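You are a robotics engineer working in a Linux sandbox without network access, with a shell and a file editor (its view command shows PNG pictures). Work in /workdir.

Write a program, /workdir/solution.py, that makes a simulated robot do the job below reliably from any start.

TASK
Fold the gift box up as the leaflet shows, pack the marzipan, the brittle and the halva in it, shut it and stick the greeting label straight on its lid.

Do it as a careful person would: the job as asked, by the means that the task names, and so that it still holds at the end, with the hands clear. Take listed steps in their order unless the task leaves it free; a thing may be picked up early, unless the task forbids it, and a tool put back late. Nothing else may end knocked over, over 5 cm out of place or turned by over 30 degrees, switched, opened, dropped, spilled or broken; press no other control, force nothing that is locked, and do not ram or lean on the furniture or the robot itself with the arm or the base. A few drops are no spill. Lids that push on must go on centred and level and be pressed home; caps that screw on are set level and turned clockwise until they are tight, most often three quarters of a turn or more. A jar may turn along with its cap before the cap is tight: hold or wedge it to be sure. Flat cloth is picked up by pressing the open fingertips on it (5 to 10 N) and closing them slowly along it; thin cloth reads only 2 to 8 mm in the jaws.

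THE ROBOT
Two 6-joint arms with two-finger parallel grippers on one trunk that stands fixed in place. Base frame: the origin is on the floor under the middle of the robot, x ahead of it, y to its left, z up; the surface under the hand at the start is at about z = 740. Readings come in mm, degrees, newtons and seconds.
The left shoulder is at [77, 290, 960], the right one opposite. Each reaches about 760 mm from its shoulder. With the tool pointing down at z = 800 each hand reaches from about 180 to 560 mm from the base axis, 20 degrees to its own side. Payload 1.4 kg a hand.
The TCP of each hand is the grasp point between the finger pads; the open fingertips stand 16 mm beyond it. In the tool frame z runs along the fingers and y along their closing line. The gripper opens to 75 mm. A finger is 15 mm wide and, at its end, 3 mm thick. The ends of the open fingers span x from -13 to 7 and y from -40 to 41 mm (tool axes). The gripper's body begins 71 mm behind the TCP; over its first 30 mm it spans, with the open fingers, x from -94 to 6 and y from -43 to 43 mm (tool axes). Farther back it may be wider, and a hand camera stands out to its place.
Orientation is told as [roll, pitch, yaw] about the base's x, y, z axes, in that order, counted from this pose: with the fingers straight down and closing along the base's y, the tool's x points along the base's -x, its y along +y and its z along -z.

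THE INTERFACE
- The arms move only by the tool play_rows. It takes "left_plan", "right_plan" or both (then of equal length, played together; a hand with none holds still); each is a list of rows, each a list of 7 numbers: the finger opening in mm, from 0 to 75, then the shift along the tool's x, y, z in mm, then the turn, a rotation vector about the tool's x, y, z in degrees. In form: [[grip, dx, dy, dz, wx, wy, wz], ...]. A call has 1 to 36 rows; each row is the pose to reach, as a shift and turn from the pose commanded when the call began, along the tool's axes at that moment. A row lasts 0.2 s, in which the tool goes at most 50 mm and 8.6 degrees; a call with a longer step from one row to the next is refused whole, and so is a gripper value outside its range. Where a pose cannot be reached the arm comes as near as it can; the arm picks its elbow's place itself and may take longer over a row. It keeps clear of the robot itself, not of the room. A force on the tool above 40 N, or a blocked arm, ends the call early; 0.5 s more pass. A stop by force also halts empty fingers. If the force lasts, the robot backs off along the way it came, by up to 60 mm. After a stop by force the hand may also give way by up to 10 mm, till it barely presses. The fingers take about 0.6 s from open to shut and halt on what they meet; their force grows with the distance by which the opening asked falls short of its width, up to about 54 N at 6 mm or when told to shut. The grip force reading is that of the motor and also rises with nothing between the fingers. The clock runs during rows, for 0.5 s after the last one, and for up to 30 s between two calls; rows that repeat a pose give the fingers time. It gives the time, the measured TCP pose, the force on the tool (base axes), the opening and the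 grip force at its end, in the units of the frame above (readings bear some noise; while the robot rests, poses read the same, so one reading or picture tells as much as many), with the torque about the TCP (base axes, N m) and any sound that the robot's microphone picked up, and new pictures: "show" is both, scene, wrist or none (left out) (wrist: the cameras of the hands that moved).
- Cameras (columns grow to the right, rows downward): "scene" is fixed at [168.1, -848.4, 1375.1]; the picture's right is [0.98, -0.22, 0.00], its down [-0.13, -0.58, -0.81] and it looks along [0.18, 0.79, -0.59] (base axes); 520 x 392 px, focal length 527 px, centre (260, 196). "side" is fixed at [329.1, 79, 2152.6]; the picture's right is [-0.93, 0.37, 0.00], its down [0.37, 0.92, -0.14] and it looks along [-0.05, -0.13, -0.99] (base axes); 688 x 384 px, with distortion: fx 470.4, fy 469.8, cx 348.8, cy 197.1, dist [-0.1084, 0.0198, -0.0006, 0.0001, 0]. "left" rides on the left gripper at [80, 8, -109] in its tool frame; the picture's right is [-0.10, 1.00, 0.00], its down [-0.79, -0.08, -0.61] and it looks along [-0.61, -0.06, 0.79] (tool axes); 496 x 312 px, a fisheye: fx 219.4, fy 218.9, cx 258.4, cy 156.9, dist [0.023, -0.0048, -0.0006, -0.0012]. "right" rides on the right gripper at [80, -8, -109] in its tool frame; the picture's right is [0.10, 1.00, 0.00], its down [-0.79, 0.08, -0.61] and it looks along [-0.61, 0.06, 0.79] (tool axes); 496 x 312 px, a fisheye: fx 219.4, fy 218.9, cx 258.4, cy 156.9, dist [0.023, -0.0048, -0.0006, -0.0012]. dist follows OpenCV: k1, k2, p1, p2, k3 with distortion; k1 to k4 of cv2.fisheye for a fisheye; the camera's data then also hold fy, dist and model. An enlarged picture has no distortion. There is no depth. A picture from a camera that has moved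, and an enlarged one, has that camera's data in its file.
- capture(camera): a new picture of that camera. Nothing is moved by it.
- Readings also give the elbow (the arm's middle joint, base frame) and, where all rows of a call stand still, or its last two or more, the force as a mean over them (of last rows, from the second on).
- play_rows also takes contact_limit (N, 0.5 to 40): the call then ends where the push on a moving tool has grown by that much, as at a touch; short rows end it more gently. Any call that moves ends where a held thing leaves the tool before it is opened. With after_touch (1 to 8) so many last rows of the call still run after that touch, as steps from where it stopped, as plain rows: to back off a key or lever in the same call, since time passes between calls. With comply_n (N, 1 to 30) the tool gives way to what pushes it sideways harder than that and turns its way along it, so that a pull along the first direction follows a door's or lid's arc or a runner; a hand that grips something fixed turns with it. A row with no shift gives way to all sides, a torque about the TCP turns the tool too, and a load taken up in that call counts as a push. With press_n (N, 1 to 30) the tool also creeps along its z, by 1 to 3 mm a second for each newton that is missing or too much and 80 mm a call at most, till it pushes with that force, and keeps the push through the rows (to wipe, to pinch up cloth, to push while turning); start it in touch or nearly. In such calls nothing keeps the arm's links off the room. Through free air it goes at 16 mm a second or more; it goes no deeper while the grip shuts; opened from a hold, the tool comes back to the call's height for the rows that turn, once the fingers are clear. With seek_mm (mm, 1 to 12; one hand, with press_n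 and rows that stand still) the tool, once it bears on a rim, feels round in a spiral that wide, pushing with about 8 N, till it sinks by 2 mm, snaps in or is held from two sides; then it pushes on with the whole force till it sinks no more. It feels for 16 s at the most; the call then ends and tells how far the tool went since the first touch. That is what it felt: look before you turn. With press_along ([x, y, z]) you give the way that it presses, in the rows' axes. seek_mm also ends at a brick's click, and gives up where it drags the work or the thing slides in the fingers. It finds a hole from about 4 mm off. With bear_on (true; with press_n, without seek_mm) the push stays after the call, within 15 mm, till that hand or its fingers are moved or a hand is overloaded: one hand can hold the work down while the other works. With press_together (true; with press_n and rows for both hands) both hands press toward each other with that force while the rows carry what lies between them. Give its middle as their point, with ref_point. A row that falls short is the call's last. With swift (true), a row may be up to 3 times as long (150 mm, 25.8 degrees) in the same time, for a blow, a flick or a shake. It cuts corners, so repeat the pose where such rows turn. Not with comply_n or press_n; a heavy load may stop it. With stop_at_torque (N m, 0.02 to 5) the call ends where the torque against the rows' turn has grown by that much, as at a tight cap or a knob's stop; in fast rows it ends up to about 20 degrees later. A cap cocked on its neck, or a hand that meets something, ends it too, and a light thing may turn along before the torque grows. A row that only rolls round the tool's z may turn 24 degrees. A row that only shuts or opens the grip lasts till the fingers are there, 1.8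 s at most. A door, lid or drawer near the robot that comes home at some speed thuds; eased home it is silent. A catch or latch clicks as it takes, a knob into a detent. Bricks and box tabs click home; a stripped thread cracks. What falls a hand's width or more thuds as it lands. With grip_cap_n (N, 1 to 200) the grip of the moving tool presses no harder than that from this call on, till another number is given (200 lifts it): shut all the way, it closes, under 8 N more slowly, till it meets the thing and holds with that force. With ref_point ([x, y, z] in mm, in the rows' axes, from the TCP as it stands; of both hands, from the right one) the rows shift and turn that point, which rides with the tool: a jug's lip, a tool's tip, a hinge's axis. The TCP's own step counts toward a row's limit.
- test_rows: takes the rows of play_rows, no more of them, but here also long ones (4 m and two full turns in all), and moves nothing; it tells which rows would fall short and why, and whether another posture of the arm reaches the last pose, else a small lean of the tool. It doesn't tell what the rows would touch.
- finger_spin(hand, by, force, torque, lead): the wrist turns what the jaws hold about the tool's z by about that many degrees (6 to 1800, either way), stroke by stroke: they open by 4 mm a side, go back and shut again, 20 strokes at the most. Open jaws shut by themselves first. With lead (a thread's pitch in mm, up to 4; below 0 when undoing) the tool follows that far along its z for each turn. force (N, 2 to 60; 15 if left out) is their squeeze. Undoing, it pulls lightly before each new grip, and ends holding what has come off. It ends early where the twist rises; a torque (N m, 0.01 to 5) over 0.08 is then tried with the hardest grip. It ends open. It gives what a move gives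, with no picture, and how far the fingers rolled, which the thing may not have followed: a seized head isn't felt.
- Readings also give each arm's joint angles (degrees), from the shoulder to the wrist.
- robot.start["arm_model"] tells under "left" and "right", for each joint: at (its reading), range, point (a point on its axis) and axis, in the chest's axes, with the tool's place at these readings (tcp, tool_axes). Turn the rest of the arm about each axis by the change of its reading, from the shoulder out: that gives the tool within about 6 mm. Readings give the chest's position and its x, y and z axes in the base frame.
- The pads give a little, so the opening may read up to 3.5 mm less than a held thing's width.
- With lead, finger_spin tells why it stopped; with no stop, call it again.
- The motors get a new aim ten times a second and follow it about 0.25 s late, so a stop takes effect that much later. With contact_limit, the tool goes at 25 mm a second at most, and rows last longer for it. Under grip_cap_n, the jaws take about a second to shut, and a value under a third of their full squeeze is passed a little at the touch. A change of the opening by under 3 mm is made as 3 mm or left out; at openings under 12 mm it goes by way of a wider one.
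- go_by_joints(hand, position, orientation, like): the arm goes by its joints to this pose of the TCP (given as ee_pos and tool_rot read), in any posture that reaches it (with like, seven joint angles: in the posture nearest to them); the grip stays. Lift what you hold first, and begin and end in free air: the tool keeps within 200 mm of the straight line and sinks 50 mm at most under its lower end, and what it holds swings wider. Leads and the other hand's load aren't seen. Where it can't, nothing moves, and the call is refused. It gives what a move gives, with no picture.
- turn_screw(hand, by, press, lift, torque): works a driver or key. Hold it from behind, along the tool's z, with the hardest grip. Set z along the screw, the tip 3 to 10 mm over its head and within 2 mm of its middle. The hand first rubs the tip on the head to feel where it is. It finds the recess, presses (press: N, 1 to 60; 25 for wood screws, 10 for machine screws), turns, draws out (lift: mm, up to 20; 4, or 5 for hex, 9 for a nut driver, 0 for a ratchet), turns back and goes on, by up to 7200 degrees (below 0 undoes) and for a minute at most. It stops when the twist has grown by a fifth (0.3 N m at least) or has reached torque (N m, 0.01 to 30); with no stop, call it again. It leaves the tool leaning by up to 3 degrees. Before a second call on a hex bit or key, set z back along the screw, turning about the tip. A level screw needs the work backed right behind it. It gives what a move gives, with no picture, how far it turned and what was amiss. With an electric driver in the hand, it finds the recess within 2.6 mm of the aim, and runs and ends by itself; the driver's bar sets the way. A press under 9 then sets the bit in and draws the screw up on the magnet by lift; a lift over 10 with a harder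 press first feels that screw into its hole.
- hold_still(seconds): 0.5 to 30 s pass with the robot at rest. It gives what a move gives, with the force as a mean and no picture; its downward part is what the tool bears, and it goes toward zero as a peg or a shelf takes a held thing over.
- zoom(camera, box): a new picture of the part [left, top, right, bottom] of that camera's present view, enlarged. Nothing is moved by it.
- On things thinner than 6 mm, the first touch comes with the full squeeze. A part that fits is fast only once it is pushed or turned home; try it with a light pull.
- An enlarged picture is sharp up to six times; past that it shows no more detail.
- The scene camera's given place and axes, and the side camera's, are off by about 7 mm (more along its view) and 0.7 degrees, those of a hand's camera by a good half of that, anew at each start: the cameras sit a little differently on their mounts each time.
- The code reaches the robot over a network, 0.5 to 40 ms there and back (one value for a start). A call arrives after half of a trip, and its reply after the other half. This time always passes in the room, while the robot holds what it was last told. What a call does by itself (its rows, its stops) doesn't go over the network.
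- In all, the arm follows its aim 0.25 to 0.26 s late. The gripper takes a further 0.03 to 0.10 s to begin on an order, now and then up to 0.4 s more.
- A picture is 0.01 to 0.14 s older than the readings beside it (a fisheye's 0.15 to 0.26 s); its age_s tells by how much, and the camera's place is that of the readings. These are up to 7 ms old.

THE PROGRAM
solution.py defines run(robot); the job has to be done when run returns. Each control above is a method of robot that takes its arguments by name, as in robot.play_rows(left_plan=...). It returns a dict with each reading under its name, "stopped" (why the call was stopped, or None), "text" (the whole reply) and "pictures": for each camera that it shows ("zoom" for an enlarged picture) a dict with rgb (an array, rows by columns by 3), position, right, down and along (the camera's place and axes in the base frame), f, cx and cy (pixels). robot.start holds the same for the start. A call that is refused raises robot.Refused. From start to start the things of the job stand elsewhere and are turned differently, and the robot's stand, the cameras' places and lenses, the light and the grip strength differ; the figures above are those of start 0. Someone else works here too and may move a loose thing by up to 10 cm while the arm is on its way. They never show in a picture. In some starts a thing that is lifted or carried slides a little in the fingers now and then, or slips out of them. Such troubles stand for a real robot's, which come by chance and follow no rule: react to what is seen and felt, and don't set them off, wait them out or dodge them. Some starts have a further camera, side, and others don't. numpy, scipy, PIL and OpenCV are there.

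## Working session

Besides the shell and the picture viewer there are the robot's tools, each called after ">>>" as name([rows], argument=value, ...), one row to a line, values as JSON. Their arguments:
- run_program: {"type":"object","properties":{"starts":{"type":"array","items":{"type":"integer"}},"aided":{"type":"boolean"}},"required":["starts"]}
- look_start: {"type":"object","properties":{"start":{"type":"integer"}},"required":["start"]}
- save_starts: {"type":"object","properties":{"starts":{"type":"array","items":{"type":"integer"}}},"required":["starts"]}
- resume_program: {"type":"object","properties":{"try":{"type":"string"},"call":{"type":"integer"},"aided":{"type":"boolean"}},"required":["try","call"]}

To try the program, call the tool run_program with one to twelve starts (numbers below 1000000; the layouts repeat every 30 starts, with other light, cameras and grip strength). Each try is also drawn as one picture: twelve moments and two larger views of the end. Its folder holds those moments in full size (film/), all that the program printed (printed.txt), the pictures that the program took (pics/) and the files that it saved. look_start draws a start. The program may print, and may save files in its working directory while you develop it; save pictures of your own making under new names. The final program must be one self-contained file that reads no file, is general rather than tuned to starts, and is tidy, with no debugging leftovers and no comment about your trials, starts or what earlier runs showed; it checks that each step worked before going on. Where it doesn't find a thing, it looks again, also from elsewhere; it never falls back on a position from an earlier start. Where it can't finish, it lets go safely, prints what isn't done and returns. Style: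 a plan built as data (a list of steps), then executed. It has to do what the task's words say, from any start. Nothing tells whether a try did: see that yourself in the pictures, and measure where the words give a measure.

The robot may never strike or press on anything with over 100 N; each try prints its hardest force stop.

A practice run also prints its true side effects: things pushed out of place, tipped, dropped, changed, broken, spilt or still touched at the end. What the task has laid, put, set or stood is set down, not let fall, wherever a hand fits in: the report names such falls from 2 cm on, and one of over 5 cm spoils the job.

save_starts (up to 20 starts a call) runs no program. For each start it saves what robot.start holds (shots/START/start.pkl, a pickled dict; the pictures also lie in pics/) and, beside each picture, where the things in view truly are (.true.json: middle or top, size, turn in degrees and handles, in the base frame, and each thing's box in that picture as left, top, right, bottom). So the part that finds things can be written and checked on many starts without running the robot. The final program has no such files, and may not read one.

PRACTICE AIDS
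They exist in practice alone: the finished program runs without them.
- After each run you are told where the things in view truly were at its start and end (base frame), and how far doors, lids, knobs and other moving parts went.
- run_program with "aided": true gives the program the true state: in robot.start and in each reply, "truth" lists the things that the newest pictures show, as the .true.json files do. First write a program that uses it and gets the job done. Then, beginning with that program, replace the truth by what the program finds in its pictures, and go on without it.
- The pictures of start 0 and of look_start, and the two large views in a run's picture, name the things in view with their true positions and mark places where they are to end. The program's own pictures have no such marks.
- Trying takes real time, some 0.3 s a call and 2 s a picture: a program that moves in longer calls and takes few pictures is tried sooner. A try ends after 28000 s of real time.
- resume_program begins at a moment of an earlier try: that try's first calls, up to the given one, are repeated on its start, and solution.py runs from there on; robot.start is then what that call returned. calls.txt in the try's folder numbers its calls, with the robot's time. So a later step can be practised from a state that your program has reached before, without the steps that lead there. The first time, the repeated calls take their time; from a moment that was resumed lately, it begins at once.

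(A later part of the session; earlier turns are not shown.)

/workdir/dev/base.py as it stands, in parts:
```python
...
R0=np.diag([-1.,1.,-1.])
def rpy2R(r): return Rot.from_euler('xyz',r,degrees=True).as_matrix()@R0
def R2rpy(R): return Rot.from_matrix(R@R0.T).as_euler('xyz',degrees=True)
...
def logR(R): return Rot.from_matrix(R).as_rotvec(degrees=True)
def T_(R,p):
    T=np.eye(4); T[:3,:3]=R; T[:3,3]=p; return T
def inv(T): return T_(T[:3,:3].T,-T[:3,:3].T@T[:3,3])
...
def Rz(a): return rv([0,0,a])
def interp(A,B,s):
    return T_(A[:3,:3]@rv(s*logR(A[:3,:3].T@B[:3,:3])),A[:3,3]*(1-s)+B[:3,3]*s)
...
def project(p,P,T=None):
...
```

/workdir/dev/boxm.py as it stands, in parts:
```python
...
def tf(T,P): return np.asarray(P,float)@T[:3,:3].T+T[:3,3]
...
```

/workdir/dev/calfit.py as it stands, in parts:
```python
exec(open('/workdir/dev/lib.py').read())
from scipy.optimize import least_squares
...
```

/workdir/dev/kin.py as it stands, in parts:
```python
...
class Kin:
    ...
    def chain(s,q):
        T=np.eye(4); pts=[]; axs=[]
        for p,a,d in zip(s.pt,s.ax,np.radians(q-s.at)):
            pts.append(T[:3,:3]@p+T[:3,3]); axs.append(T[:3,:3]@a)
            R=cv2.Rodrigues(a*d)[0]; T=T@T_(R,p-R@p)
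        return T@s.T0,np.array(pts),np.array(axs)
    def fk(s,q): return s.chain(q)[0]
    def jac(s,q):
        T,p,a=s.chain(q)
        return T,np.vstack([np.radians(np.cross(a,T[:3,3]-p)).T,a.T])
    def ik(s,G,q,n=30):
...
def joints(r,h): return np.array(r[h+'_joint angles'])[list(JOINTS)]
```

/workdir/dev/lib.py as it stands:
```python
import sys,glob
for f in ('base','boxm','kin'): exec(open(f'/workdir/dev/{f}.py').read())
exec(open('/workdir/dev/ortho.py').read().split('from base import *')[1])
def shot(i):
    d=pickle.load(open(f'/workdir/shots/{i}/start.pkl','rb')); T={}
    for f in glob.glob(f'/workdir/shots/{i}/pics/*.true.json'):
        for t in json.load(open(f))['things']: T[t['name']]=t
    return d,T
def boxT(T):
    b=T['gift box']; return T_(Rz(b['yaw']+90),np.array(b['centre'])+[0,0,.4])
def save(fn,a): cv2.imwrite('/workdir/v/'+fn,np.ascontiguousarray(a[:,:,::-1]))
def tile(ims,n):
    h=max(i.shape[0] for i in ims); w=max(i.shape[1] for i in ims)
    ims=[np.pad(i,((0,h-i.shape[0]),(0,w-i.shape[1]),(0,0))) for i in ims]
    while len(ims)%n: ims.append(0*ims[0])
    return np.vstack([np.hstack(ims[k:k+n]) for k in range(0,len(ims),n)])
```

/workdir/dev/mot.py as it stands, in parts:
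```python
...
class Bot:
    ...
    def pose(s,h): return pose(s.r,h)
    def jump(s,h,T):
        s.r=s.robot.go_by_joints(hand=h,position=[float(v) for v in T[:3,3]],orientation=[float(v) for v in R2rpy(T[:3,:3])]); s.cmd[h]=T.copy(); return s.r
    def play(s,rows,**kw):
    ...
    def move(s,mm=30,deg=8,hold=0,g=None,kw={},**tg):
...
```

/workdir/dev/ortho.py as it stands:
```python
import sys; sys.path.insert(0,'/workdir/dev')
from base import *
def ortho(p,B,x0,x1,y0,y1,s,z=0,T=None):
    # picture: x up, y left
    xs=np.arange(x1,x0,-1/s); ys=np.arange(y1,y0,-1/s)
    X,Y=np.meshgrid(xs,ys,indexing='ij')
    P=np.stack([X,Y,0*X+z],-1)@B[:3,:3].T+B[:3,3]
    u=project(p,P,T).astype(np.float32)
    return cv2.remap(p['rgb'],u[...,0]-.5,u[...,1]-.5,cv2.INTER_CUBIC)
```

View /workdir/v/a.png

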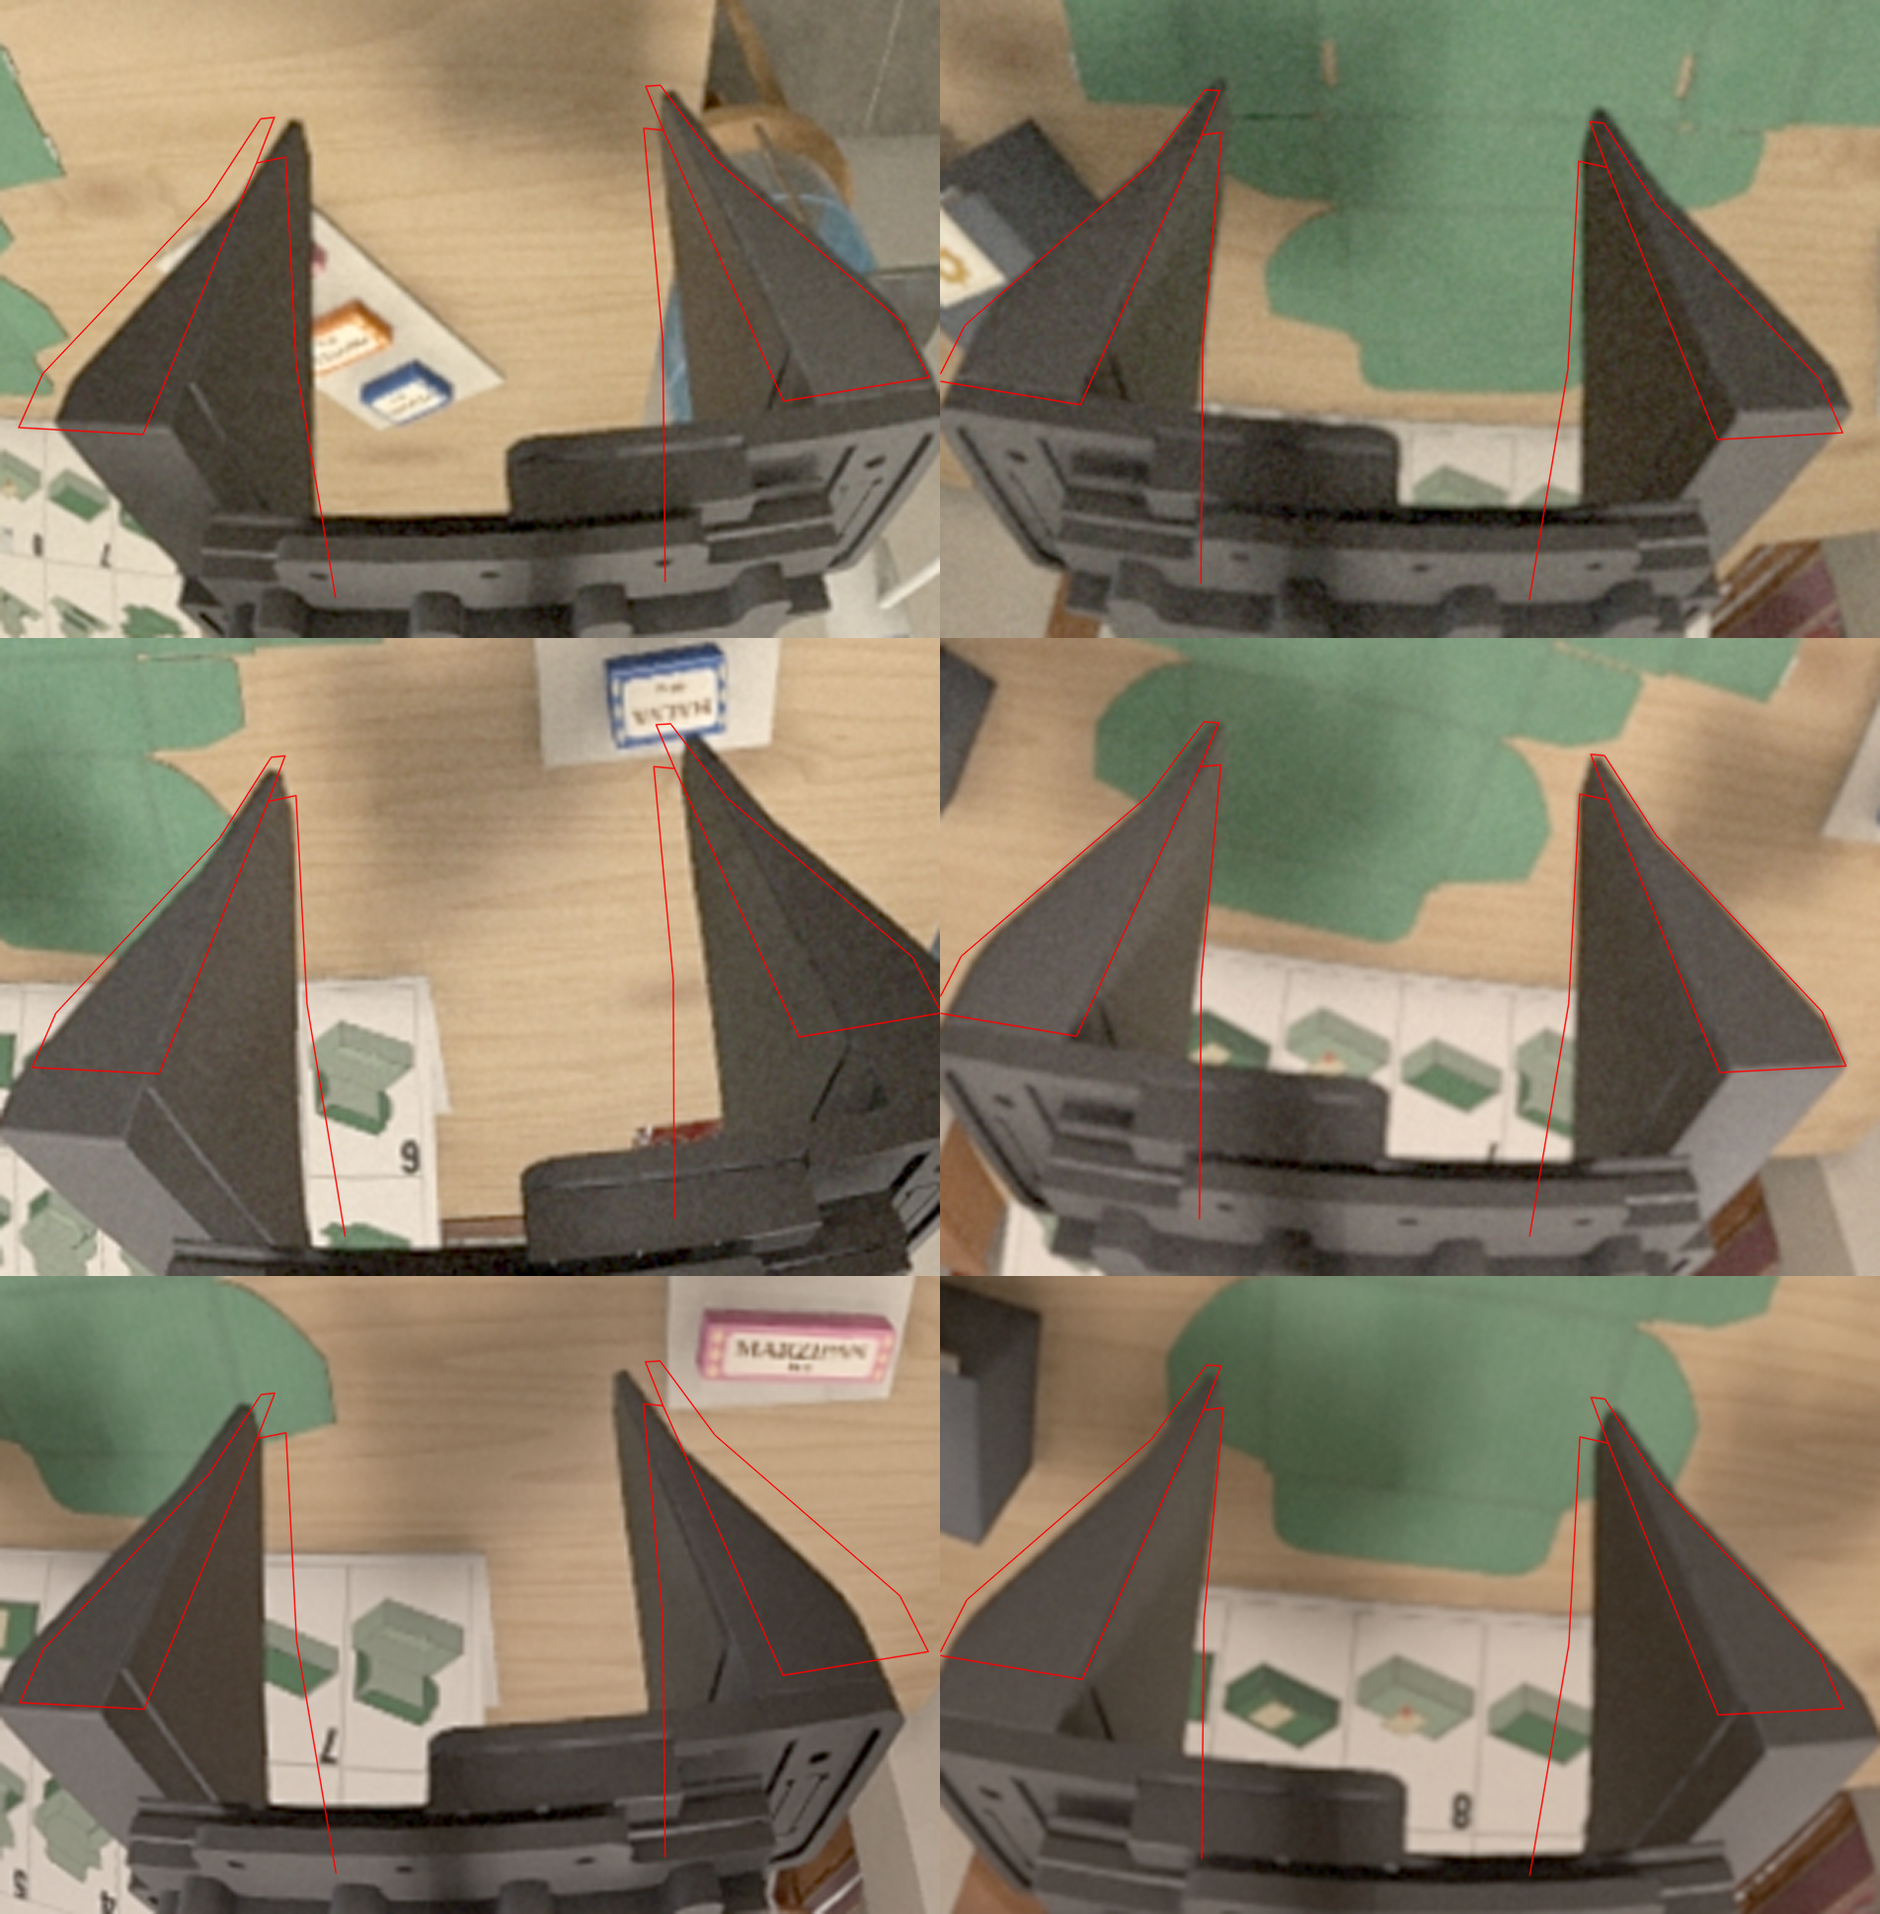

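```bash
cd /workdir; cat > dev/e4.py <<'EOF'
def run(robot):
    np.set_printoptions(precision=2)
    b=Bot(robot); h='right'; K=Kin(robot.start['arm_model'][h])
    b.jump('left',T_(R0,[200,480,1000]))
    T=T_(R0,[400,-100,830]); b.jump(h,T)
    q0,_=K.ik(T,joints(b.r,h)); print(q0)
    def st(d,n=1,hold=0):
        r=b.play({h:[(K.fk(q0+d),0)]*(1+hold)})
        q,_=K.ik(b.pose(h),q0); print(d[0],q-q0,q-q0-d,r[h+'_wrist_force'],r['t'])
    one=np.ones(6)
    for a in (0,0,.5,1,1.5,2,2.25,2.5,2.5,2,1.5,1,.5,0,-.25,-.5,-1,-2,-2,0,0,2,2): st(a*one*[1,1,-1,1,1,1])
    r=robot.hold_still(seconds=5); b.r=r; q,_=K.ik(b.pose(h),q0); print('held',q-q0)
    # dither
    for amp in (1.5,2.5):
        st(one*[1,1,-1,1,1,1]*3)
        rows=[(K.fk(q0+one*[.5,1,-1,.8,.8,.8]*amp*(1-i/8)*(-1)**(i+1)),0) for i in range(9)]
        b.play({h:rows}); q,_=K.ik(b.pose(h),q0); print('dither',amp,q-q0)
    # press the card
    for z in (780,770,765,760,755,750,745,740,735,730,725,735,745,755,765):
        T=T_(R0,[400,-100,z]); r=b.move(right=T,hold=2,mm=10)
        qc,_=K.ik(T,q0); q,_=K.ik(b.pose(h),q0); J=K.jac(q)[1]
        tau=J[:3].T@np.array(r['right_mean force'])*180/np.pi/1000+J[3:].T@np.array(r['right_wrist_torque'])
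        print(z,r['right_ee_pos'],r['right_tool_rot'],r['right_mean force'],q-qc,tau,tau/np.radians(q-qc))
    b.move(right=T_(R0,[400,-100,830]))
EOF
cat dev/base.py dev/boxm.py dev/kin.py dev/mot.py dev/e4.py > solution.py
```

```text
(no output)
```

>>> run_program(starts=[28])

```text
start 28: the program ran to its end; ended at 50 s after 46 calls; force stops 0; side effects: none; picture: runs/007_start28/film.png
truly, at the start (base frame, mm): gift box middle [329.0, 10.0, 741.0], turned -86.0 degrees; marzipan middle [450.0, 361.0, 757.0], turned -63.0 degrees; gift box inside top [333.0, 10.0, 743.0], turned -86.0 degrees; brittle middle [520.0, 404.0, 756.0], turned -59.0 degrees; halva middle [590.0, 446.0, 757.0], turned -55.0 degrees; greeting label middle [449.0, -299.0, 815.0], turned -61.0 degrees; gift box front wall middle [237.0, 4.0, 741.0], turned to -0.0 degrees (shut 90.0, open 0.0); gift box right front ear middle [246.0, -118.0, 741.0], turned to -0.0 degrees (shut 90.0, open 0.0); gift box right outer wall middle [338.0, -120.0, 741.0], turned to 0.0 degrees (shut 90.0, open 0.0); gift box right wall top middle [341.0, -154.0, 741.0], turned to 0.0 degrees (shut 90.0, open 0.0); gift box right inner wall middle [343.0, -189.0, 741.0], turned to 0.0 degrees (shut 90.0, open 0.0); gift box back wall middle [422.0, 16.0, 741.0], turned to -0.0 degrees (shut 90.0, open 0.0); gift box right back ear middle [429.0, -106.0, 741.0], turned to 0.0 degrees (shut 90.0, open 0.0); gift box left front ear middle [229.0, 126.0, 741.0], turned to -0.0 degrees (shut 90.0, open 0.0); gift box left outer wall middle [320.0, 140.0, 741.0], turned to 0.0 degrees (shut 90.0, open 0.0); gift box left wall top middle [318.0, 174.0, 741.0], turned to 0.0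 degrees (shut 90.0, open 0.0)
truly, at the end (base frame, mm): gift box middle [329.0, 10.0, 742.0], turned -86.0 degrees; marzipan middle [450.0, 361.0, 757.0], turned -63.0 degrees; gift box inside top [333.0, 10.0, 743.0], turned -86.0 degrees; brittle middle [520.0, 404.0, 756.0], turned -59.0 degrees; halva middle [590.0, 446.0, 757.0], turned -55.0 degrees; greeting label middle [449.0, -299.0, 815.0], turned -61.0 degrees; gift box right back ear middle [429.0, -106.0, 742.0], turned to 0.0 degrees (shut 90.0, open 0.0); gift box right outer wall middle [338.0, -120.0, 742.0], turned to 0.0 degrees (shut 90.0, open 0.0); gift box right wall top middle [341.0, -154.0, 742.0], turned to 0.0 degrees (shut 90.0, open 0.0); gift box right inner wall middle [343.0, -189.0, 742.0], turned to 0.0 degrees (shut 90.0, open 0.0); gift box back wall middle [422.0, 16.0, 742.0], turned to 0.0 degrees (shut 90.0, open 0.0); gift box right lid wing middle [522.0, -87.0, 742.0], turned to 0.0 degrees (shut 90.0, open 0.0); gift box right front ear middle [246.0, -118.0, 742.0], turned to -0.0 degrees (shut 90.0, open 0.0); gift box lid middle [513.0, 23.0, 742.0], turned to -0.0 degrees (shut 90.0, open 0.0); label feeder middle [484.0, -279.0, 777.0], turned -61.0 degrees; gift box front wall middle [237.0, 4.0, 742.0], turned to -0.0 degrees (shut 90.0, open 0.0)
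truly, parts that move: gift box front wall turns from 90 (shut) to 0 (open) degrees: -0 at the start, -0 to -0 on the way, -0 at the end; gift box right front ear turns from 90 (shut) to 0 (open) degrees: -0 at the start, -0 to -0 on the way, -0 at the end; gift box right outer wall turns from 90 (shut) to 0 (open) degrees: 0 at the start, 0 to 0 on the way, 0 at the end; gift box right wall top turns from 90 (shut) to 0 (open) degrees: 0 at the start, 0 to 0 on the way, 0 at the end; gift box right inner wall turns from 90 (shut) to 0 (open) degrees: 0 at the start, 0 to 0 on the way, 0 at the end; gift box back wall turns from 90 (shut) to 0 (open) degrees: -0 at the start, -0 to -0 on the way, 0 at the end; gift box right back ear turns from 90 (shut) to 0 (open) degrees: 0 at the start, 0 to 0 on the way, 0 at the end; gift box left front ear turns from 90 (shut) to 0 (open) degrees: -0 at the start, -0 to -0 on the way, -0 at the end
] [ 0.16 -1.12 -0.6   0.71  0.43  0.46] [ 0.06 -1.   -0.67 -0.01 -0.04  0.07] [21.06 51.35 63.27 -1.   -5.88  8.33]
765 [404.8, -97.6, 776.4] [0.1, -1.3, -0.3] [0.01, 0.62, 3.07] [ 0.16 -1.36 -0.66  0.83  0.52  0.45] [ 0.15 -1.16 -0.63  0.09 -0.11  0.09] [ 54.22  48.99  54.33   6.   -11.93  10.88]
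760 [405.3, -97.2, 770.9] [0.2, -1.3, -0.3] [-0.1, 0.79, 2.69] [ 0.14 -1.25 -0.74  0.75  0.43  0.44] [ 0.24 -1.01 -0.53  0.09 -0.11  0.08] [ 97.62  46.05  41.05   6.99 -14.45  10.94]
755 [404.7, -97.4, 765.2] [0.1, -1.2, -0.3] [0.32, 0.53, 3.1] [ 0.17 -1.21 -0.63  0.73  0.47  0.47] [ 0.08 -1.19 -0.67  0.07 -0.05  0.06] [25.97 56.5  60.57  5.39 -5.62  7.57]
750 [403.9, -97.5, 759.4] [0.0, -0.9, -0.3] [-1.55, -0.36, 2.2] [ 0.19 -1.01 -0.75  0.97  0.42  0.49] [ 0.1  -0.48  0.22  0.49 -0.05  0.07] [ 30.38  27.5  -16.89  29.09  -6.96   8.58]
745 [404.5, -97.5, 758.7] [0.0, -1.0, -0.3] [-0.25, -0.04, 4.8] [ 0.17 -1.53 -0.92  1.56  0.47  0.47] [-0.01 -1.69 -0.68  0.31 -0.05  0.05] [-4.43 63.13 42.81 11.45 -5.92  5.73]
740 [404.5, -97.5, 758.3] [0.0, -1.0, -0.3] [-0.33, 0.16, 7.15] [ 0.17 -2.12 -1.    2.25  0.47  0.47] [ 0.05 -2.52 -1.05  0.45 -0.1   0.07] [ 17.5   68.04  60.14  11.44 -12.61   9.15]
735 [404.4, -97.4, 758.0] [0.1, -1.0, -0.3] [-3.41, -2.3, 8.97] [ 0.15 -2.79 -0.99  2.84  0.38  0.45] [-0.18 -2.53 -0.03  1.34 -0.02 -0.02] [-67.4   52.07   2.01  27.02  -2.91  -2.9 ]
730 [404.4, -97.3, 757.7] [0.1, -1.0, -0.2] [-2.61, -1.46, 11.14] [ 0.17 -3.4  -1.06  3.53  0.38  0.37] [-0.01 -3.49 -0.74  1.24 -0.15 -0.03] [ -4.54  58.77  40.14  20.12 -22.28  -3.95]
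725 [404.1, -97.2, 757.4] [0.1, -1.0, -0.1] [-4.73, -2.63, 13.48] [ 0.21 -4.08 -1.02  4.16  0.38  0.31] [ 0.01 -4.01 -0.38  1.78 -0.17 -0.08] [  3.85  56.37  21.46  24.45 -26.32 -14.12]
735 [404.1, -97.0, 757.9] [0.1, -1.0, -0.1] [-3.02, -1.58, 10.76] [ 0.24 -2.78 -0.98  2.82  0.38  0.33] [-0.01 -3.38 -0.64  1.21 -0.15  0.01] [ -2.58  69.71  37.54  24.51 -22.27   1.74]
745 [404.5, -97.7, 758.9] [0.2, -1.0, -0.2] [1.16, 0.62, 6.65] [ 0.09 -1.64 -0.75  1.42  0.29  0.28] [-0.03 -2.77 -1.67 -0.07 -0.02  0.04] [-20.36  96.7  126.8   -2.83  -3.11   7.36]
755 [404.2, -97.6, 759.3] [0.1, -0.9, -0.1] [1.4, 0.8, 2.99] [ 0.14 -0.36 -0.64  0.15  0.33  0.24] [-0.05 -1.49 -1.17 -0.32 -0.    0.07] [ -19.41  238.13  105.49 -119.14   -0.62   17.96]
765 [403.4, -98.0, 760.1] [0.1, -0.7, -0.1] [3.08, 1.89, -0.99] [ 0.11  0.73 -0.24 -1.16  0.24  0.21] [ 0.02 -0.41 -1.23 -0.97  0.03  0.09] [  8.93 -31.91 291.33  47.82   8.28  25.8 ]
```

```bash
cd /workdir; cat $(ls -d runs/* | tail -n 1)/printed.txt
```

```text
[27.52 41.8  82.   56.19 90.   27.52]
0.0 [-0.42 -0.57  1.09  0.41  0.06  0.57] [-0.42 -0.57  1.09  0.41  0.06  0.57] [-5.2, -3.1, -0.6] 2.9
0.0 [-0.42 -0.54  1.04  0.44  0.06  0.58] [-0.42 -0.54  1.04  0.44  0.06  0.58] [-5.6, -3.7, -1.0] 3.6
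0.5 [-0.06 -0.47  0.46  0.55  0.17  0.64] [-0.56 -0.97  0.96  0.05 -0.33  0.14] [-6.0, -5.0, 0.3] 4.3
1.0 [ 0.59 -0.48  0.37  0.57  0.43  0.69] [-0.41 -1.48  1.37 -0.43 -0.57 -0.31] [-7.7, -3.4, 0.0] 5.0
1.5 [ 0.94  0.25 -0.35  0.7   0.7   0.84] [-0.56 -1.25  1.15 -0.8  -0.8  -0.66] [-7.7, -5.4, -0.5] 5.7
2.0 [ 1.44  0.51 -0.67  1.19  1.04  1.14] [-0.56 -1.49  1.33 -0.81 -0.96 -0.86] [-7.7, -5.5, 0.0] 6.5
2.25 [ 1.65  0.77 -0.96  1.5   1.33  1.56] [-0.6  -1.48  1.29 -0.75 -0.92 -0.69] [-6.9, -5.6, 1.2] 7.2
2.5 [ 2.06  1.19 -1.52  1.93  1.63  1.78] [-0.44 -1.31  0.98 -0.57 -0.87 -0.72] [-7.6, -5.5, -0.9] 7.9
2.5 [ 2.07  1.17 -1.49  1.92  1.63  1.78] [-0.43 -1.33  1.01 -0.58 -0.87 -0.72] [-8.1, -5.0, 0.2] 8.6
2.0 [ 1.95  1.25 -1.66  2.    1.63  1.76] [-0.05 -0.75  0.34  0.   -0.37 -0.24] [-2.8, -1.6, 0.5] 9.3
1.5 [ 1.77  1.18 -1.6   1.88  1.59  1.78] [ 0.27 -0.32 -0.1   0.38  0.09  0.28] [1.4, 1.5, 0.6] 10.0
1.0 [ 1.66  1.17 -1.58  1.74  1.55  1.77] [ 0.66  0.17 -0.58  0.74  0.55  0.77] [1.9, 2.5, 0.8] 10.7
0.5 [ 1.09  1.09 -1.16  1.2   1.43  1.4 ] [ 0.59  0.59 -0.66  0.7   0.93  0.9 ] [4.8, 4.1, 0.0] 11.4
0.0 [ 0.48  1.1  -1.17  1.08  0.82  0.68] [ 0.48  1.1  -1.17  1.08  0.82  0.68] [5.2, 3.5, -1.0] 12.3
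-0.25 [ 0.29  1.11 -0.91  0.84  0.69  0.59] [ 0.54  1.36 -1.16  1.09  0.94  0.84] [5.4, 3.2, 0.2] 13.1
-0.5 [-0.05  1.04 -0.22  0.3   0.2   0.15] [ 0.45  1.54 -0.72  0.8   0.7   0.65] [7.4, 4.5, -0.9] 13.8
-1.0 [-0.58  0.76  0.02 -0.16 -0.1  -0.18] [ 0.42  1.76 -0.98  0.84  0.9   0.82] [7.5, 4.9, -0.4] 14.7
-2.0 [-1.74 -0.28  0.93 -0.91 -0.98 -1.14] [ 0.26  1.72 -1.07  1.09  1.02  0.86] [7.3, 4.2, -1.1] 15.4
-2.0 [-1.8  -0.26  0.91 -0.95 -1.3  -1.39] [ 0.2   1.74 -1.09  1.05  0.7   0.61] [7.6, 4.4, -1.3] 16.1
0.0 [-0.82 -0.26  1.11 -0.98 -0.72 -1.11] [-0.82 -0.26  1.11 -0.98 -0.72 -1.11] [-2.6, -2.6, -0.8] 16.8
0.0 [-0.55 -0.22  1.02 -0.76 -0.58 -0.75] [-0.55 -0.22  1.02 -0.76 -0.58 -0.75] [-4.8, -2.9, -1.4] 17.6
2.0 [ 1.6   0.3  -0.8   0.72  1.02  0.71] [-0.4  -1.7   1.2  -1.28 -0.98 -1.29] [-7.3, -3.8, 0.3] 18.3
2.0 [ 1.7   0.61 -1.02  1.49  1.34  1.31] [-0.3  -1.39  0.98 -0.51 -0.66 -0.69] [-8.6, -4.8, -0.8] 19.0
held [ 1.73  0.62 -1.04  1.42  1.39  1.34]
3.0 [ 2.38  1.93 -2.27  2.25  2.13  2.21] [-0.62 -1.07  0.73 -0.75 -0.87 -0.79] [-7.3, -5.8, 0.0] 25.2
dither 1.5 [ 0.29  1.13 -0.49  0.58  0.6   0.49]
3.0 [ 2.86  1.48 -2.01  1.97  2.17  1.89] [-0.14 -1.52  0.99 -1.03 -0.83 -1.11] [-7.0, -4.9, 0.0] 28.4
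dither 2.5 [ 0.09  1.19 -0.5   0.66  0.42  0.38]
780 [405.2, -97.5, 790.0] [0.1, -1.2, -0.3] [-0.05, 0.57, 2.69] [ 0.13 -0.96 -1.02  0.86  0.47  0.42] [ 0.16 -1.   -0.54  0.09 -0.08  0.07] [69.4  60.12 30.29  6.22 -9.29  9.94]
770 [404.0, -97.7, 779.6] [0.1, -1.1, -0.3] [0.58, 0.63, 2.52] [ 0.16 -1.12 -0.6   0.71  0.43  0.46] [ 0.06 -1.   -0.67 -0.01 -0.04  0.07] [21.06 51.35 63.27 -1.   -5.88  8.33]
765 [404.8, -97.6, 776.4] [0.1, -1.3, -0.3] [0.01, 0.62, 3.07] [ 0.16 -1.36 -0.66  0.83  0.52  0.45] [ 0.15 -1.16 -0.63  0.09 -0.11  0.09] [ 54.22  48.99  54.33   6.   -11.93  10.88]
760 [405.3, -97.2, 770.9] [0.2, -1.3, -0.3] [-0.1, 0.79, 2.69] [ 0.14 -1.25 -0.74  0.75  0.43  0.44] [ 0.24 -1.01 -0.53  0.09 -0.11  0.08] [ 97.62  46.05  41.05   6.99 -14.45  10.94]
755 [404.7, -97.4, 765.2] [0.1, -1.2, -0.3] [0.32, 0.53, 3.1] [ 0.17 -1.21 -0.63  0.73  0.47  0.47] [ 0.08 -1.19 -0.67  0.07 -0.05  0.06] [25.97 56.5  60.57  5.39 -5.62  7.57]
750 [403.9, -97.5, 759.4] [0.0, -0.9, -0.3] [-1.55, -0.36, 2.2] [ 0.19 -1.01 -0.75  0.97  0.42  0.49] [ 0.1  -0.48  0.22  0.49 -0.05  0.07] [ 30.38  27.5  -16.89  29.09  -6.96   8.58]
745 [404.5, -97.5, 758.7] [0.0, -1.0, -0.3] [-0.25, -0.04, 4.8] [ 0.17 -1.53 -0.92  1.56  0.47  0.47] [-0.01 -1.69 -0.68  0.31 -0.05  0.05] [-4.43 63.13 42.81 11.45 -5.92  5.73]
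740 [404.5, -97.5, 758.3] [0.0, -1.0, -0.3] [-0.33, 0.16, 7.15] [ 0.17 -2.12 -1.    2.25  0.47  0.47] [ 0.05 -2.52 -1.05  0.45 -0.1   0.07] [ 17.5   68.04  60.14  11.44 -12.61   9.15]
735 [404.4, -97.4, 758.0] [0.1, -1.0, -0.3] [-3.41, -2.3, 8.97] [ 0.15 -2.79 -0.99  2.84  0.38  0.45] [-0.18 -2.53 -0.03  1.34 -0.02 -0.02] [-67.4   52.07   2.01  27.02  -2.91  -2.9 ]
730 [404.4, -97.3, 757.7] [0.1, -1.0, -0.2] [-2.61, -1.46, 11.14] [ 0.17 -3.4  -1.06  3.53  0.38  0.37] [-0.01 -3.49 -0.74  1.24 -0.15 -0.03] [ -4.54  58.77  40.14  20.12 -22.28  -3.95]
725 [404.1, -97.2, 757.4] [0.1, -1.0, -0.1] [-4.73, -2.63, 13.48] [ 0.21 -4.08 -1.02  4.16  0.38  0.31] [ 0.01 -4.01 -0.38  1.78 -0.17 -0.08] [  3.85  56.37  21.46  24.45 -26.32 -14.12]
735 [404.1, -97.0, 757.9] [0.1, -1.0, -0.1] [-3.02, -1.58, 10.76] [ 0.24 -2.78 -0.98  2.82  0.38  0.33] [-0.01 -3.38 -0.64  1.21 -0.15  0.01] [ -2.58  69.71  37.54  24.51 -22.27   1.74]
745 [404.5, -97.7, 758.9] [0.2, -1.0, -0.2] [1.16, 0.62, 6.65] [ 0.09 -1.64 -0.75  1.42  0.29  0.28] [-0.03 -2.77 -1.67 -0.07 -0.02  0.04] [-20.36  96.7  126.8   -2.83  -3.11   7.36]
755 [404.2, -97.6, 759.3] [0.1, -0.9, -0.1] [1.4, 0.8, 2.99] [ 0.14 -0.36 -0.64  0.15  0.33  0.24] [-0.05 -1.49 -1.17 -0.32 -0.    0.07] [ -19.41  238.13  105.49 -119.14   -0.62   17.96]
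765 [403.4, -98.0, 760.1] [0.1, -0.7, -0.1] [3.08, 1.89, -0.99] [ 0.11  0.73 -0.24 -1.16  0.24  0.21] [ 0.02 -0.41 -1.23 -0.97  0.03  0.09] [  8.93 -31.91 291.33  47.82   8.28  25.8 ]
```

```bash
cd /workdir; cat > dev/mot.py <<'EOF'
H=('left','right')
DEAD=np.array([.42,1.2,.95,.72,.68,.65])
LASH=np.array([.2,.04,0,.26,.26,.33])
STIFF=np.radians([75,70,70,10,10,10.])
FLEX=np.array([0,.05,0,.7,.5,.3])
TIP=np.array([1.,0,16])
def grav(K,q):
    T,p,a=K.chain(q)
    tau=np.zeros(6)
    for c,m,l in (((p[1]+p[2])/2,1.5,2),((p[2]+p[3])/2,1.,3),(p[4],.8,5),(tf(T,[-40,0,-110]),1.,6)):
        tau[:l]+=np.sum(a[:l]*np.cross((c-p[:l])/1000,[0,0,-9.8*m]),1)
    return tau
class Arm:
    def __init__(s,h,r,model):
        s.h=h; s.K=Kin(model); s.off=np.zeros(6); s.mount=np.zeros(6); s.dead=DEAD.copy()
        s.q=joints(r,h); s.read(r); s.qc=s.q.copy(); s.cmd=s.K.fk(s.q); s.grip=min(75,r[h+'_finger_gap']); s.goal=s.pose(); s.load=np.zeros(6)
    def read(s,r):
        s.q=s.K.ik(pose(r,s.h),joints(r,s.h))[0]; s.gap=r[s.h+'_finger_gap']
    def lag(s): return np.clip((s.qc-s.load-s.q)/(.7*s.dead),-1,1) if hasattr(s,'load') else np.zeros(6)
    def bend(s,q,lag): return s.off+FLEX*grav(s.K,q)-LASH*lag
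    def pose(s): return s.K.fk(s.q+s.bend(s.q,s.lag()))
    def force(s):
        J=s.K.jac(s.q)[1]; J[:3]*=180/np.pi/1000
        return np.linalg.solve(J.T,(s.qc-s.q)*STIFF)[:3]
    def rows(s,way):
        out=[]; q=s.q.copy(); lag=s.lag(); last=s.cmd; g0=s.grip
        for T,g,F in way:
            qt,err=s.K.ik(T,q+s.off)
            if err>1: print('unreachable',s.h,T[:3,3],R2rpy(T[:3,:3]),qt,err)
            qn=qt-s.bend(qt,0)
            lag=np.clip(lag+(qn+LASH*lag-q)/.15,-1,1)
            q=qn+LASH*lag
            _,p,a=s.K.chain(q)
            load=np.sum(a*np.cross((tf(T,TIP)-p)/1000,F),1)/STIFF
            qc=np.clip(q+lag*s.dead+load,s.K.rng[:,0]+.3,s.K.rng[:,1]-.3)
            out.append((s.K.fk(qc),g,qc,load))
        return out
def step_size(A,B): return max(np.linalg.norm(A[:3,3]-B[:3,3])/49,np.linalg.norm(logR(A[:3,:3].T@B[:3,:3]))/8.4)
class Bot:
    def __init__(s,robot):
        s.robot=robot; s.r=robot.start
        s.arm={h:Arm(h,s.r,s.r['arm_model'][h]) for h in H}
    def take(s,r):
        s.r=r
        for a in s.arm.values(): a.read(r)
        return r
    def jump(s,h,T):
        a=s.arm[h]; q,_=a.K.ik(T,[25,30,90,60,90,25]); q=q-a.bend(q,0); C=a.K.fk(q)
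        s.take(s.robot.go_by_joints(hand=h,position=[float(v) for v in C[:3,3]],orientation=[float(v) for v in R2rpy(C[:3,:3])]))
        a.cmd=C; a.qc=q; a.goal=T; a.load=np.zeros(6)
    def play(s,ways,**kw):
        n=max(len(v) for v in ways.values())
        rows={h:s.arm[h].rows(v+[v[-1]]*(n-len(v))) for h,v in ways.items()}
        fine={h:[] for h in rows}; last={h:s.arm[h].cmd for h in rows}
        for i in range(n):
            m=int(np.ceil(max(1e-3,*(step_size(last[h],rows[h][i][0]) for h in rows))))
            for h in rows:
                fine[h]+=[(interp(last[h],rows[h][i][0],(k+1)/m),)+rows[h][i][1:] for k in range(m)]; last[h]=rows[h][i][0]
        n=len(fine[h])
        for k in range(0,n,36):
            plans={}
            for h,v in fine.items():
                I=inv(s.arm[h].cmd)
                plans[h+'_plan']=[[float(np.clip(g,0,75))]+[float(x) for x in np.r_[(I@T)[:3,3],logR((I@T)[:3,:3])]] for T,g,_,_ in v[k:k+36]]
            s.take(s.robot.play_rows(**plans,**{**kw,**({} if k+36>=n else {'show':'none'})}))
            for h,v in fine.items():
                a=s.arm[h]; a.cmd,a.grip,a.qc,a.load=v[k:k+36][-1]; a.goal=ways[h][-1][0]
            if s.r['stopped']:
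                print('STOP',s.r['stopped'])
                for h in rows:
                    a=s.arm[h]; a.qc=a.q.copy(); a.cmd=a.K.fk(a.q); a.load=np.zeros(6); a.goal=a.pose()
                break
        return s.r
    def move(s,mm=20,deg=5,hold=0,kw={},**tg):
        """each target: pose or (pose, grip[, force])"""
        legs={}
        for h,Ts in tg.items():
            if not isinstance(Ts,list): Ts=[Ts]
            a=s.arm[h]; A=a.goal; g0=a.grip; F0=getattr(a,'F',np.zeros(3)); v=[]
            for T in Ts:
                T=T if isinstance(T,tuple) else (T,)
                B=T[0]; g1=T[1] if len(T)>1 and T[1] is not None else g0; F1=np.array(T[2],float) if len(T)>2 else np.zeros(3)
                n=int(max(1,np.ceil(np.linalg.norm(A[:3,3]-B[:3,3])/mm),np.ceil(np.linalg.norm(logR(A[:3,:3].T@B[:3,:3]))/deg),np.ceil(np.linalg.norm(F1-F0)/3)))
                v+=[(interp(A,B,t),g0+(g1-g0)*t,F0+(F1-F0)*t) for t in np.arange(1,n+1)/n]
                A,g0,F0=B,g1,F1
            legs[h]=v+[v[-1]]*hold; a.F=F0
        return s.play(legs,**kw)
    def err(s,h):
        a=s.arm[h]; return tf(a.pose(),TIP)-tf(a.goal,TIP)
    def settle(s,*hs,tol=1.2,tries=3):
        for _ in range(tries):
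            todo=[h for h in hs if np.linalg.norm(s.err(h))>tol]
            if not todo: break
            for h in todo:
                a=s.arm[h]; qt,_=a.K.ik(a.goal,a.q); e=qt-(a.q+a.bend(a.q,a.lag())); lead=a.qc-a.q
                J=a.K.jac(a.q)[1]
                big=np.abs(e)*np.linalg.norm(J[:3],axis=0)>.35*tol
                qc=np.where(~big,a.qc,np.where(lead*e>0,a.qc+e+np.sign(e)*np.maximum(0,.8*a.dead-np.abs(lead)),a.q+e+np.sign(e)*.85*a.dead))
                a.next=qc
            plans={}
            for h in todo:
                a=s.arm[h]; T=a.K.fk(a.next); D=inv(a.cmd)@T
                plans[h+'_plan']=[[float(a.grip)]+[float(x)*t for x in np.r_[D[:3,3],logR(D[:3,:3])]] for t in (.5,1)]
                a.cmd=T; a.qc=a.next
            s.take(s.robot.play_rows(**plans))
def at(p,R,pt=TIP): return T_(R,np.asarray(p,float)-R@np.asarray(pt,float))
EOF
cat > dev/dbg.py <<'EOF'
SHORT={'front wall':'front','back wall':'back','lid':'lid','tuck flap':'tuck'}
for s_,n_ in (('left','L'),('right','R')):
    SHORT.update({s_+' outer wall':'outer'+n_,s_+' wall top':'top'+n_,s_+' inner wall':'inner'+n_,s_+' front ear':'earF'+n_,s_+' back ear':'earB'+n_,s_+' lid wing':'wing'+n_})
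class Dbg:
    def __init__(s,b):
        s.b=b; s.ang={}; s.things={}; s.log=[]; s.eat(b.r)
    def eat(s,r):
        new={}
        for t in r.get('truth',[]):
            s.things[t['name']]=t
            if 'now' in t and t['name'][9:] in SHORT: new[SHORT[t['name'][9:]]]=t['now']
        s.ang.update(new); return new
    def B(s):
        t=s.things['gift box']; return T_(Rz(t['yaw']+90),np.r_[t['centre'][:2],741.5])
    def snap(s,name,cams=('scene',),size=230,at=(30,0,40)):
        new={}; pics=[]
        for c in cams:
            if c in H: r=s.b.robot.capture(camera=c); pics.append(r['pictures'][c])
            else:
                p=s.b.robot.start['pictures'].get(c) or s.b.robot.capture(camera=c)['pictures'][c]
                m=tf(s.B(),at); u=project(p,m); w=size*p['f']/np.linalg.norm(m-p['position'])
                hh,ww=p['rgb'].shape[:2]
                r=s.b.robot.zoom(camera=c,box=[int(v) for v in (max(0,u[0]-w),max(0,u[1]-w*.7),min(ww,u[0]+w),min(hh,u[1]+w*.7))]); pics.append(r['pictures']['zoom'])
            new.update(s.eat(r))
        t=s.things['gift box']; I=inv(s.B())
        print(f"#{len(s.log)} {name} box",t['centre'],t['yaw']+90,'tilt',t['tilt'],' '.join(f'{k}={v:.0f}' for k,v in sorted(new.items()) if abs(v)>.6),
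              '|',*[f"{h[0]} {tf(I@a.pose(),TIP)} e{s.b.err(h)} g{a.gap:.0f}" for h,a in s.b.arm.items()])
        s.log.append((name,pics,dict(s.ang),s.B(),{h:(a.pose(),a.gap,a.q) for h,a in s.b.arm.items()}))
        pickle.dump(s.log,open('log.pkl','wb'))
def keep(b):
    pickle.dump(b.arm,open('arms.pkl','wb')) if False else pickle.dump({h:a.__dict__|{'K':a.K.__dict__} for h,a in b.arm.items()},open('arms.pkl','wb'))
def restore(robot,run):
    b=Bot.__new__(Bot); b.robot=robot; b.r=robot.start; b.arm={}
    for h,d in pickle.load(open(f'/workdir/runs/{run}/arms.pkl','rb')).items():
        a=Arm.__new__(Arm); a.__dict__.update(d); K=Kin.__new__(Kin); K.__dict__.update(d['K']); a.K=K; b.arm[h]=a
    return b
EOF
cat > dev/show.py <<'EOF'
exec(open('/workdir/dev/lib.py').read())
import os
def lastrun(): return sorted(glob.glob('/workdir/runs/*'),key=os.path.getmtime)[-1]
if __name__=='__main__':
    run=lastrun() if sys.argv[1]=='-' else glob.glob(f'/workdir/runs/{sys.argv[1]}*')[0]
    log=pickle.load(open(run+'/log.pkl','rb'))
    sel=eval(sys.argv[2]) if len(sys.argv)>2 else range(len(log))
    cams=eval(sys.argv[3]) if len(sys.argv)>3 else None
    ims=[]
    for i in sel:
        if i>=len(log): continue
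        for k,p in enumerate(log[i][1]):
            if cams and k not in cams: continue
            a=(255*(p['rgb']/255.)**.7).astype(np.uint8); w=int(os.environ.get('W',400))
            a=cv2.resize(a,(w,int(a.shape[0]*w/a.shape[1])),interpolation=cv2.INTER_AREA)
            cv2.putText(a,f'{i} {log[i][0]}',(3,14),0,.5,(255,255,0),1,cv2.LINE_AA); ims.append(a)
    save('a.png',tile(ims,min(len(ims),int(os.environ.get('N',4)))))
EOF
cat > dev/e5.py <<'EOF'
CAL28={'left':([-0.1,-0.89,-0.89,-2.09,-0.68,1.26],[-3.25,-1.17,-5.94,-.25,-.06,0]),'right':([0,.32,.5,.45,.79,1.56],[-1.1,1.5,-4.16,-.11,.06,.1])}
def run(robot):
    b=Bot(robot); d=Dbg(b); B=d.B()
    for h,a in b.arm.items(): a.off=np.array(CAL28[h][0]); a.goal=a.pose()
    b.arm['left'].off[1:3]=[.2,-.5]
    def P(p,rpy,pt=TIP): return B@at(p,rpy2R(rpy),pt)
    b.move(right=(P([0,-20,60],[0,0,0]),0),left=(P([0,260,60],[-45,0,0]),30))
    print(b.err('left'),b.err('right')); b.settle('left','right'); print(b.err('left'),b.err('right'))
    b.move(right=[P([0,-20,1.5],[0,0,0]),(P([0,-20,1.5],[0,0,0]),0,[0,0,-8])],mm=10)
    d.snap('hold',('scene','right'))
    lo=[1,16.5,16]
    b.move(left=[P([0,245,-0.5],[-45,0,0],lo),(P([0,245,-0.5],[-45,0,0],lo),30,[0,0,-2])],mm=10)
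    d.snap('down',('scene','left'),at=(0,180,20))
    for y in (232,225,218,210):
        b.move(left=[(P([0,y,-0.5],[-45,0,0],lo),30,[0,0,-2])],mm=4)
        d.snap('in',('scene','left'),at=(0,180,20))
    for y,z in ((205,10),(200,30),(170,50),(130,60),(100,55),(80,50),(130,60),(200,100)):
        b.move(left=[(P([0,y,z],[-45,0,0],lo),30)],mm=6)
        d.snap('up',('scene','left'),at=(0,150,40))
    keep(b)
EOF
cat dev/base.py dev/boxm.py dev/kin.py dev/mot.py dev/dbg.py dev/e5.py > solution.py
```

```text
(no output)
```

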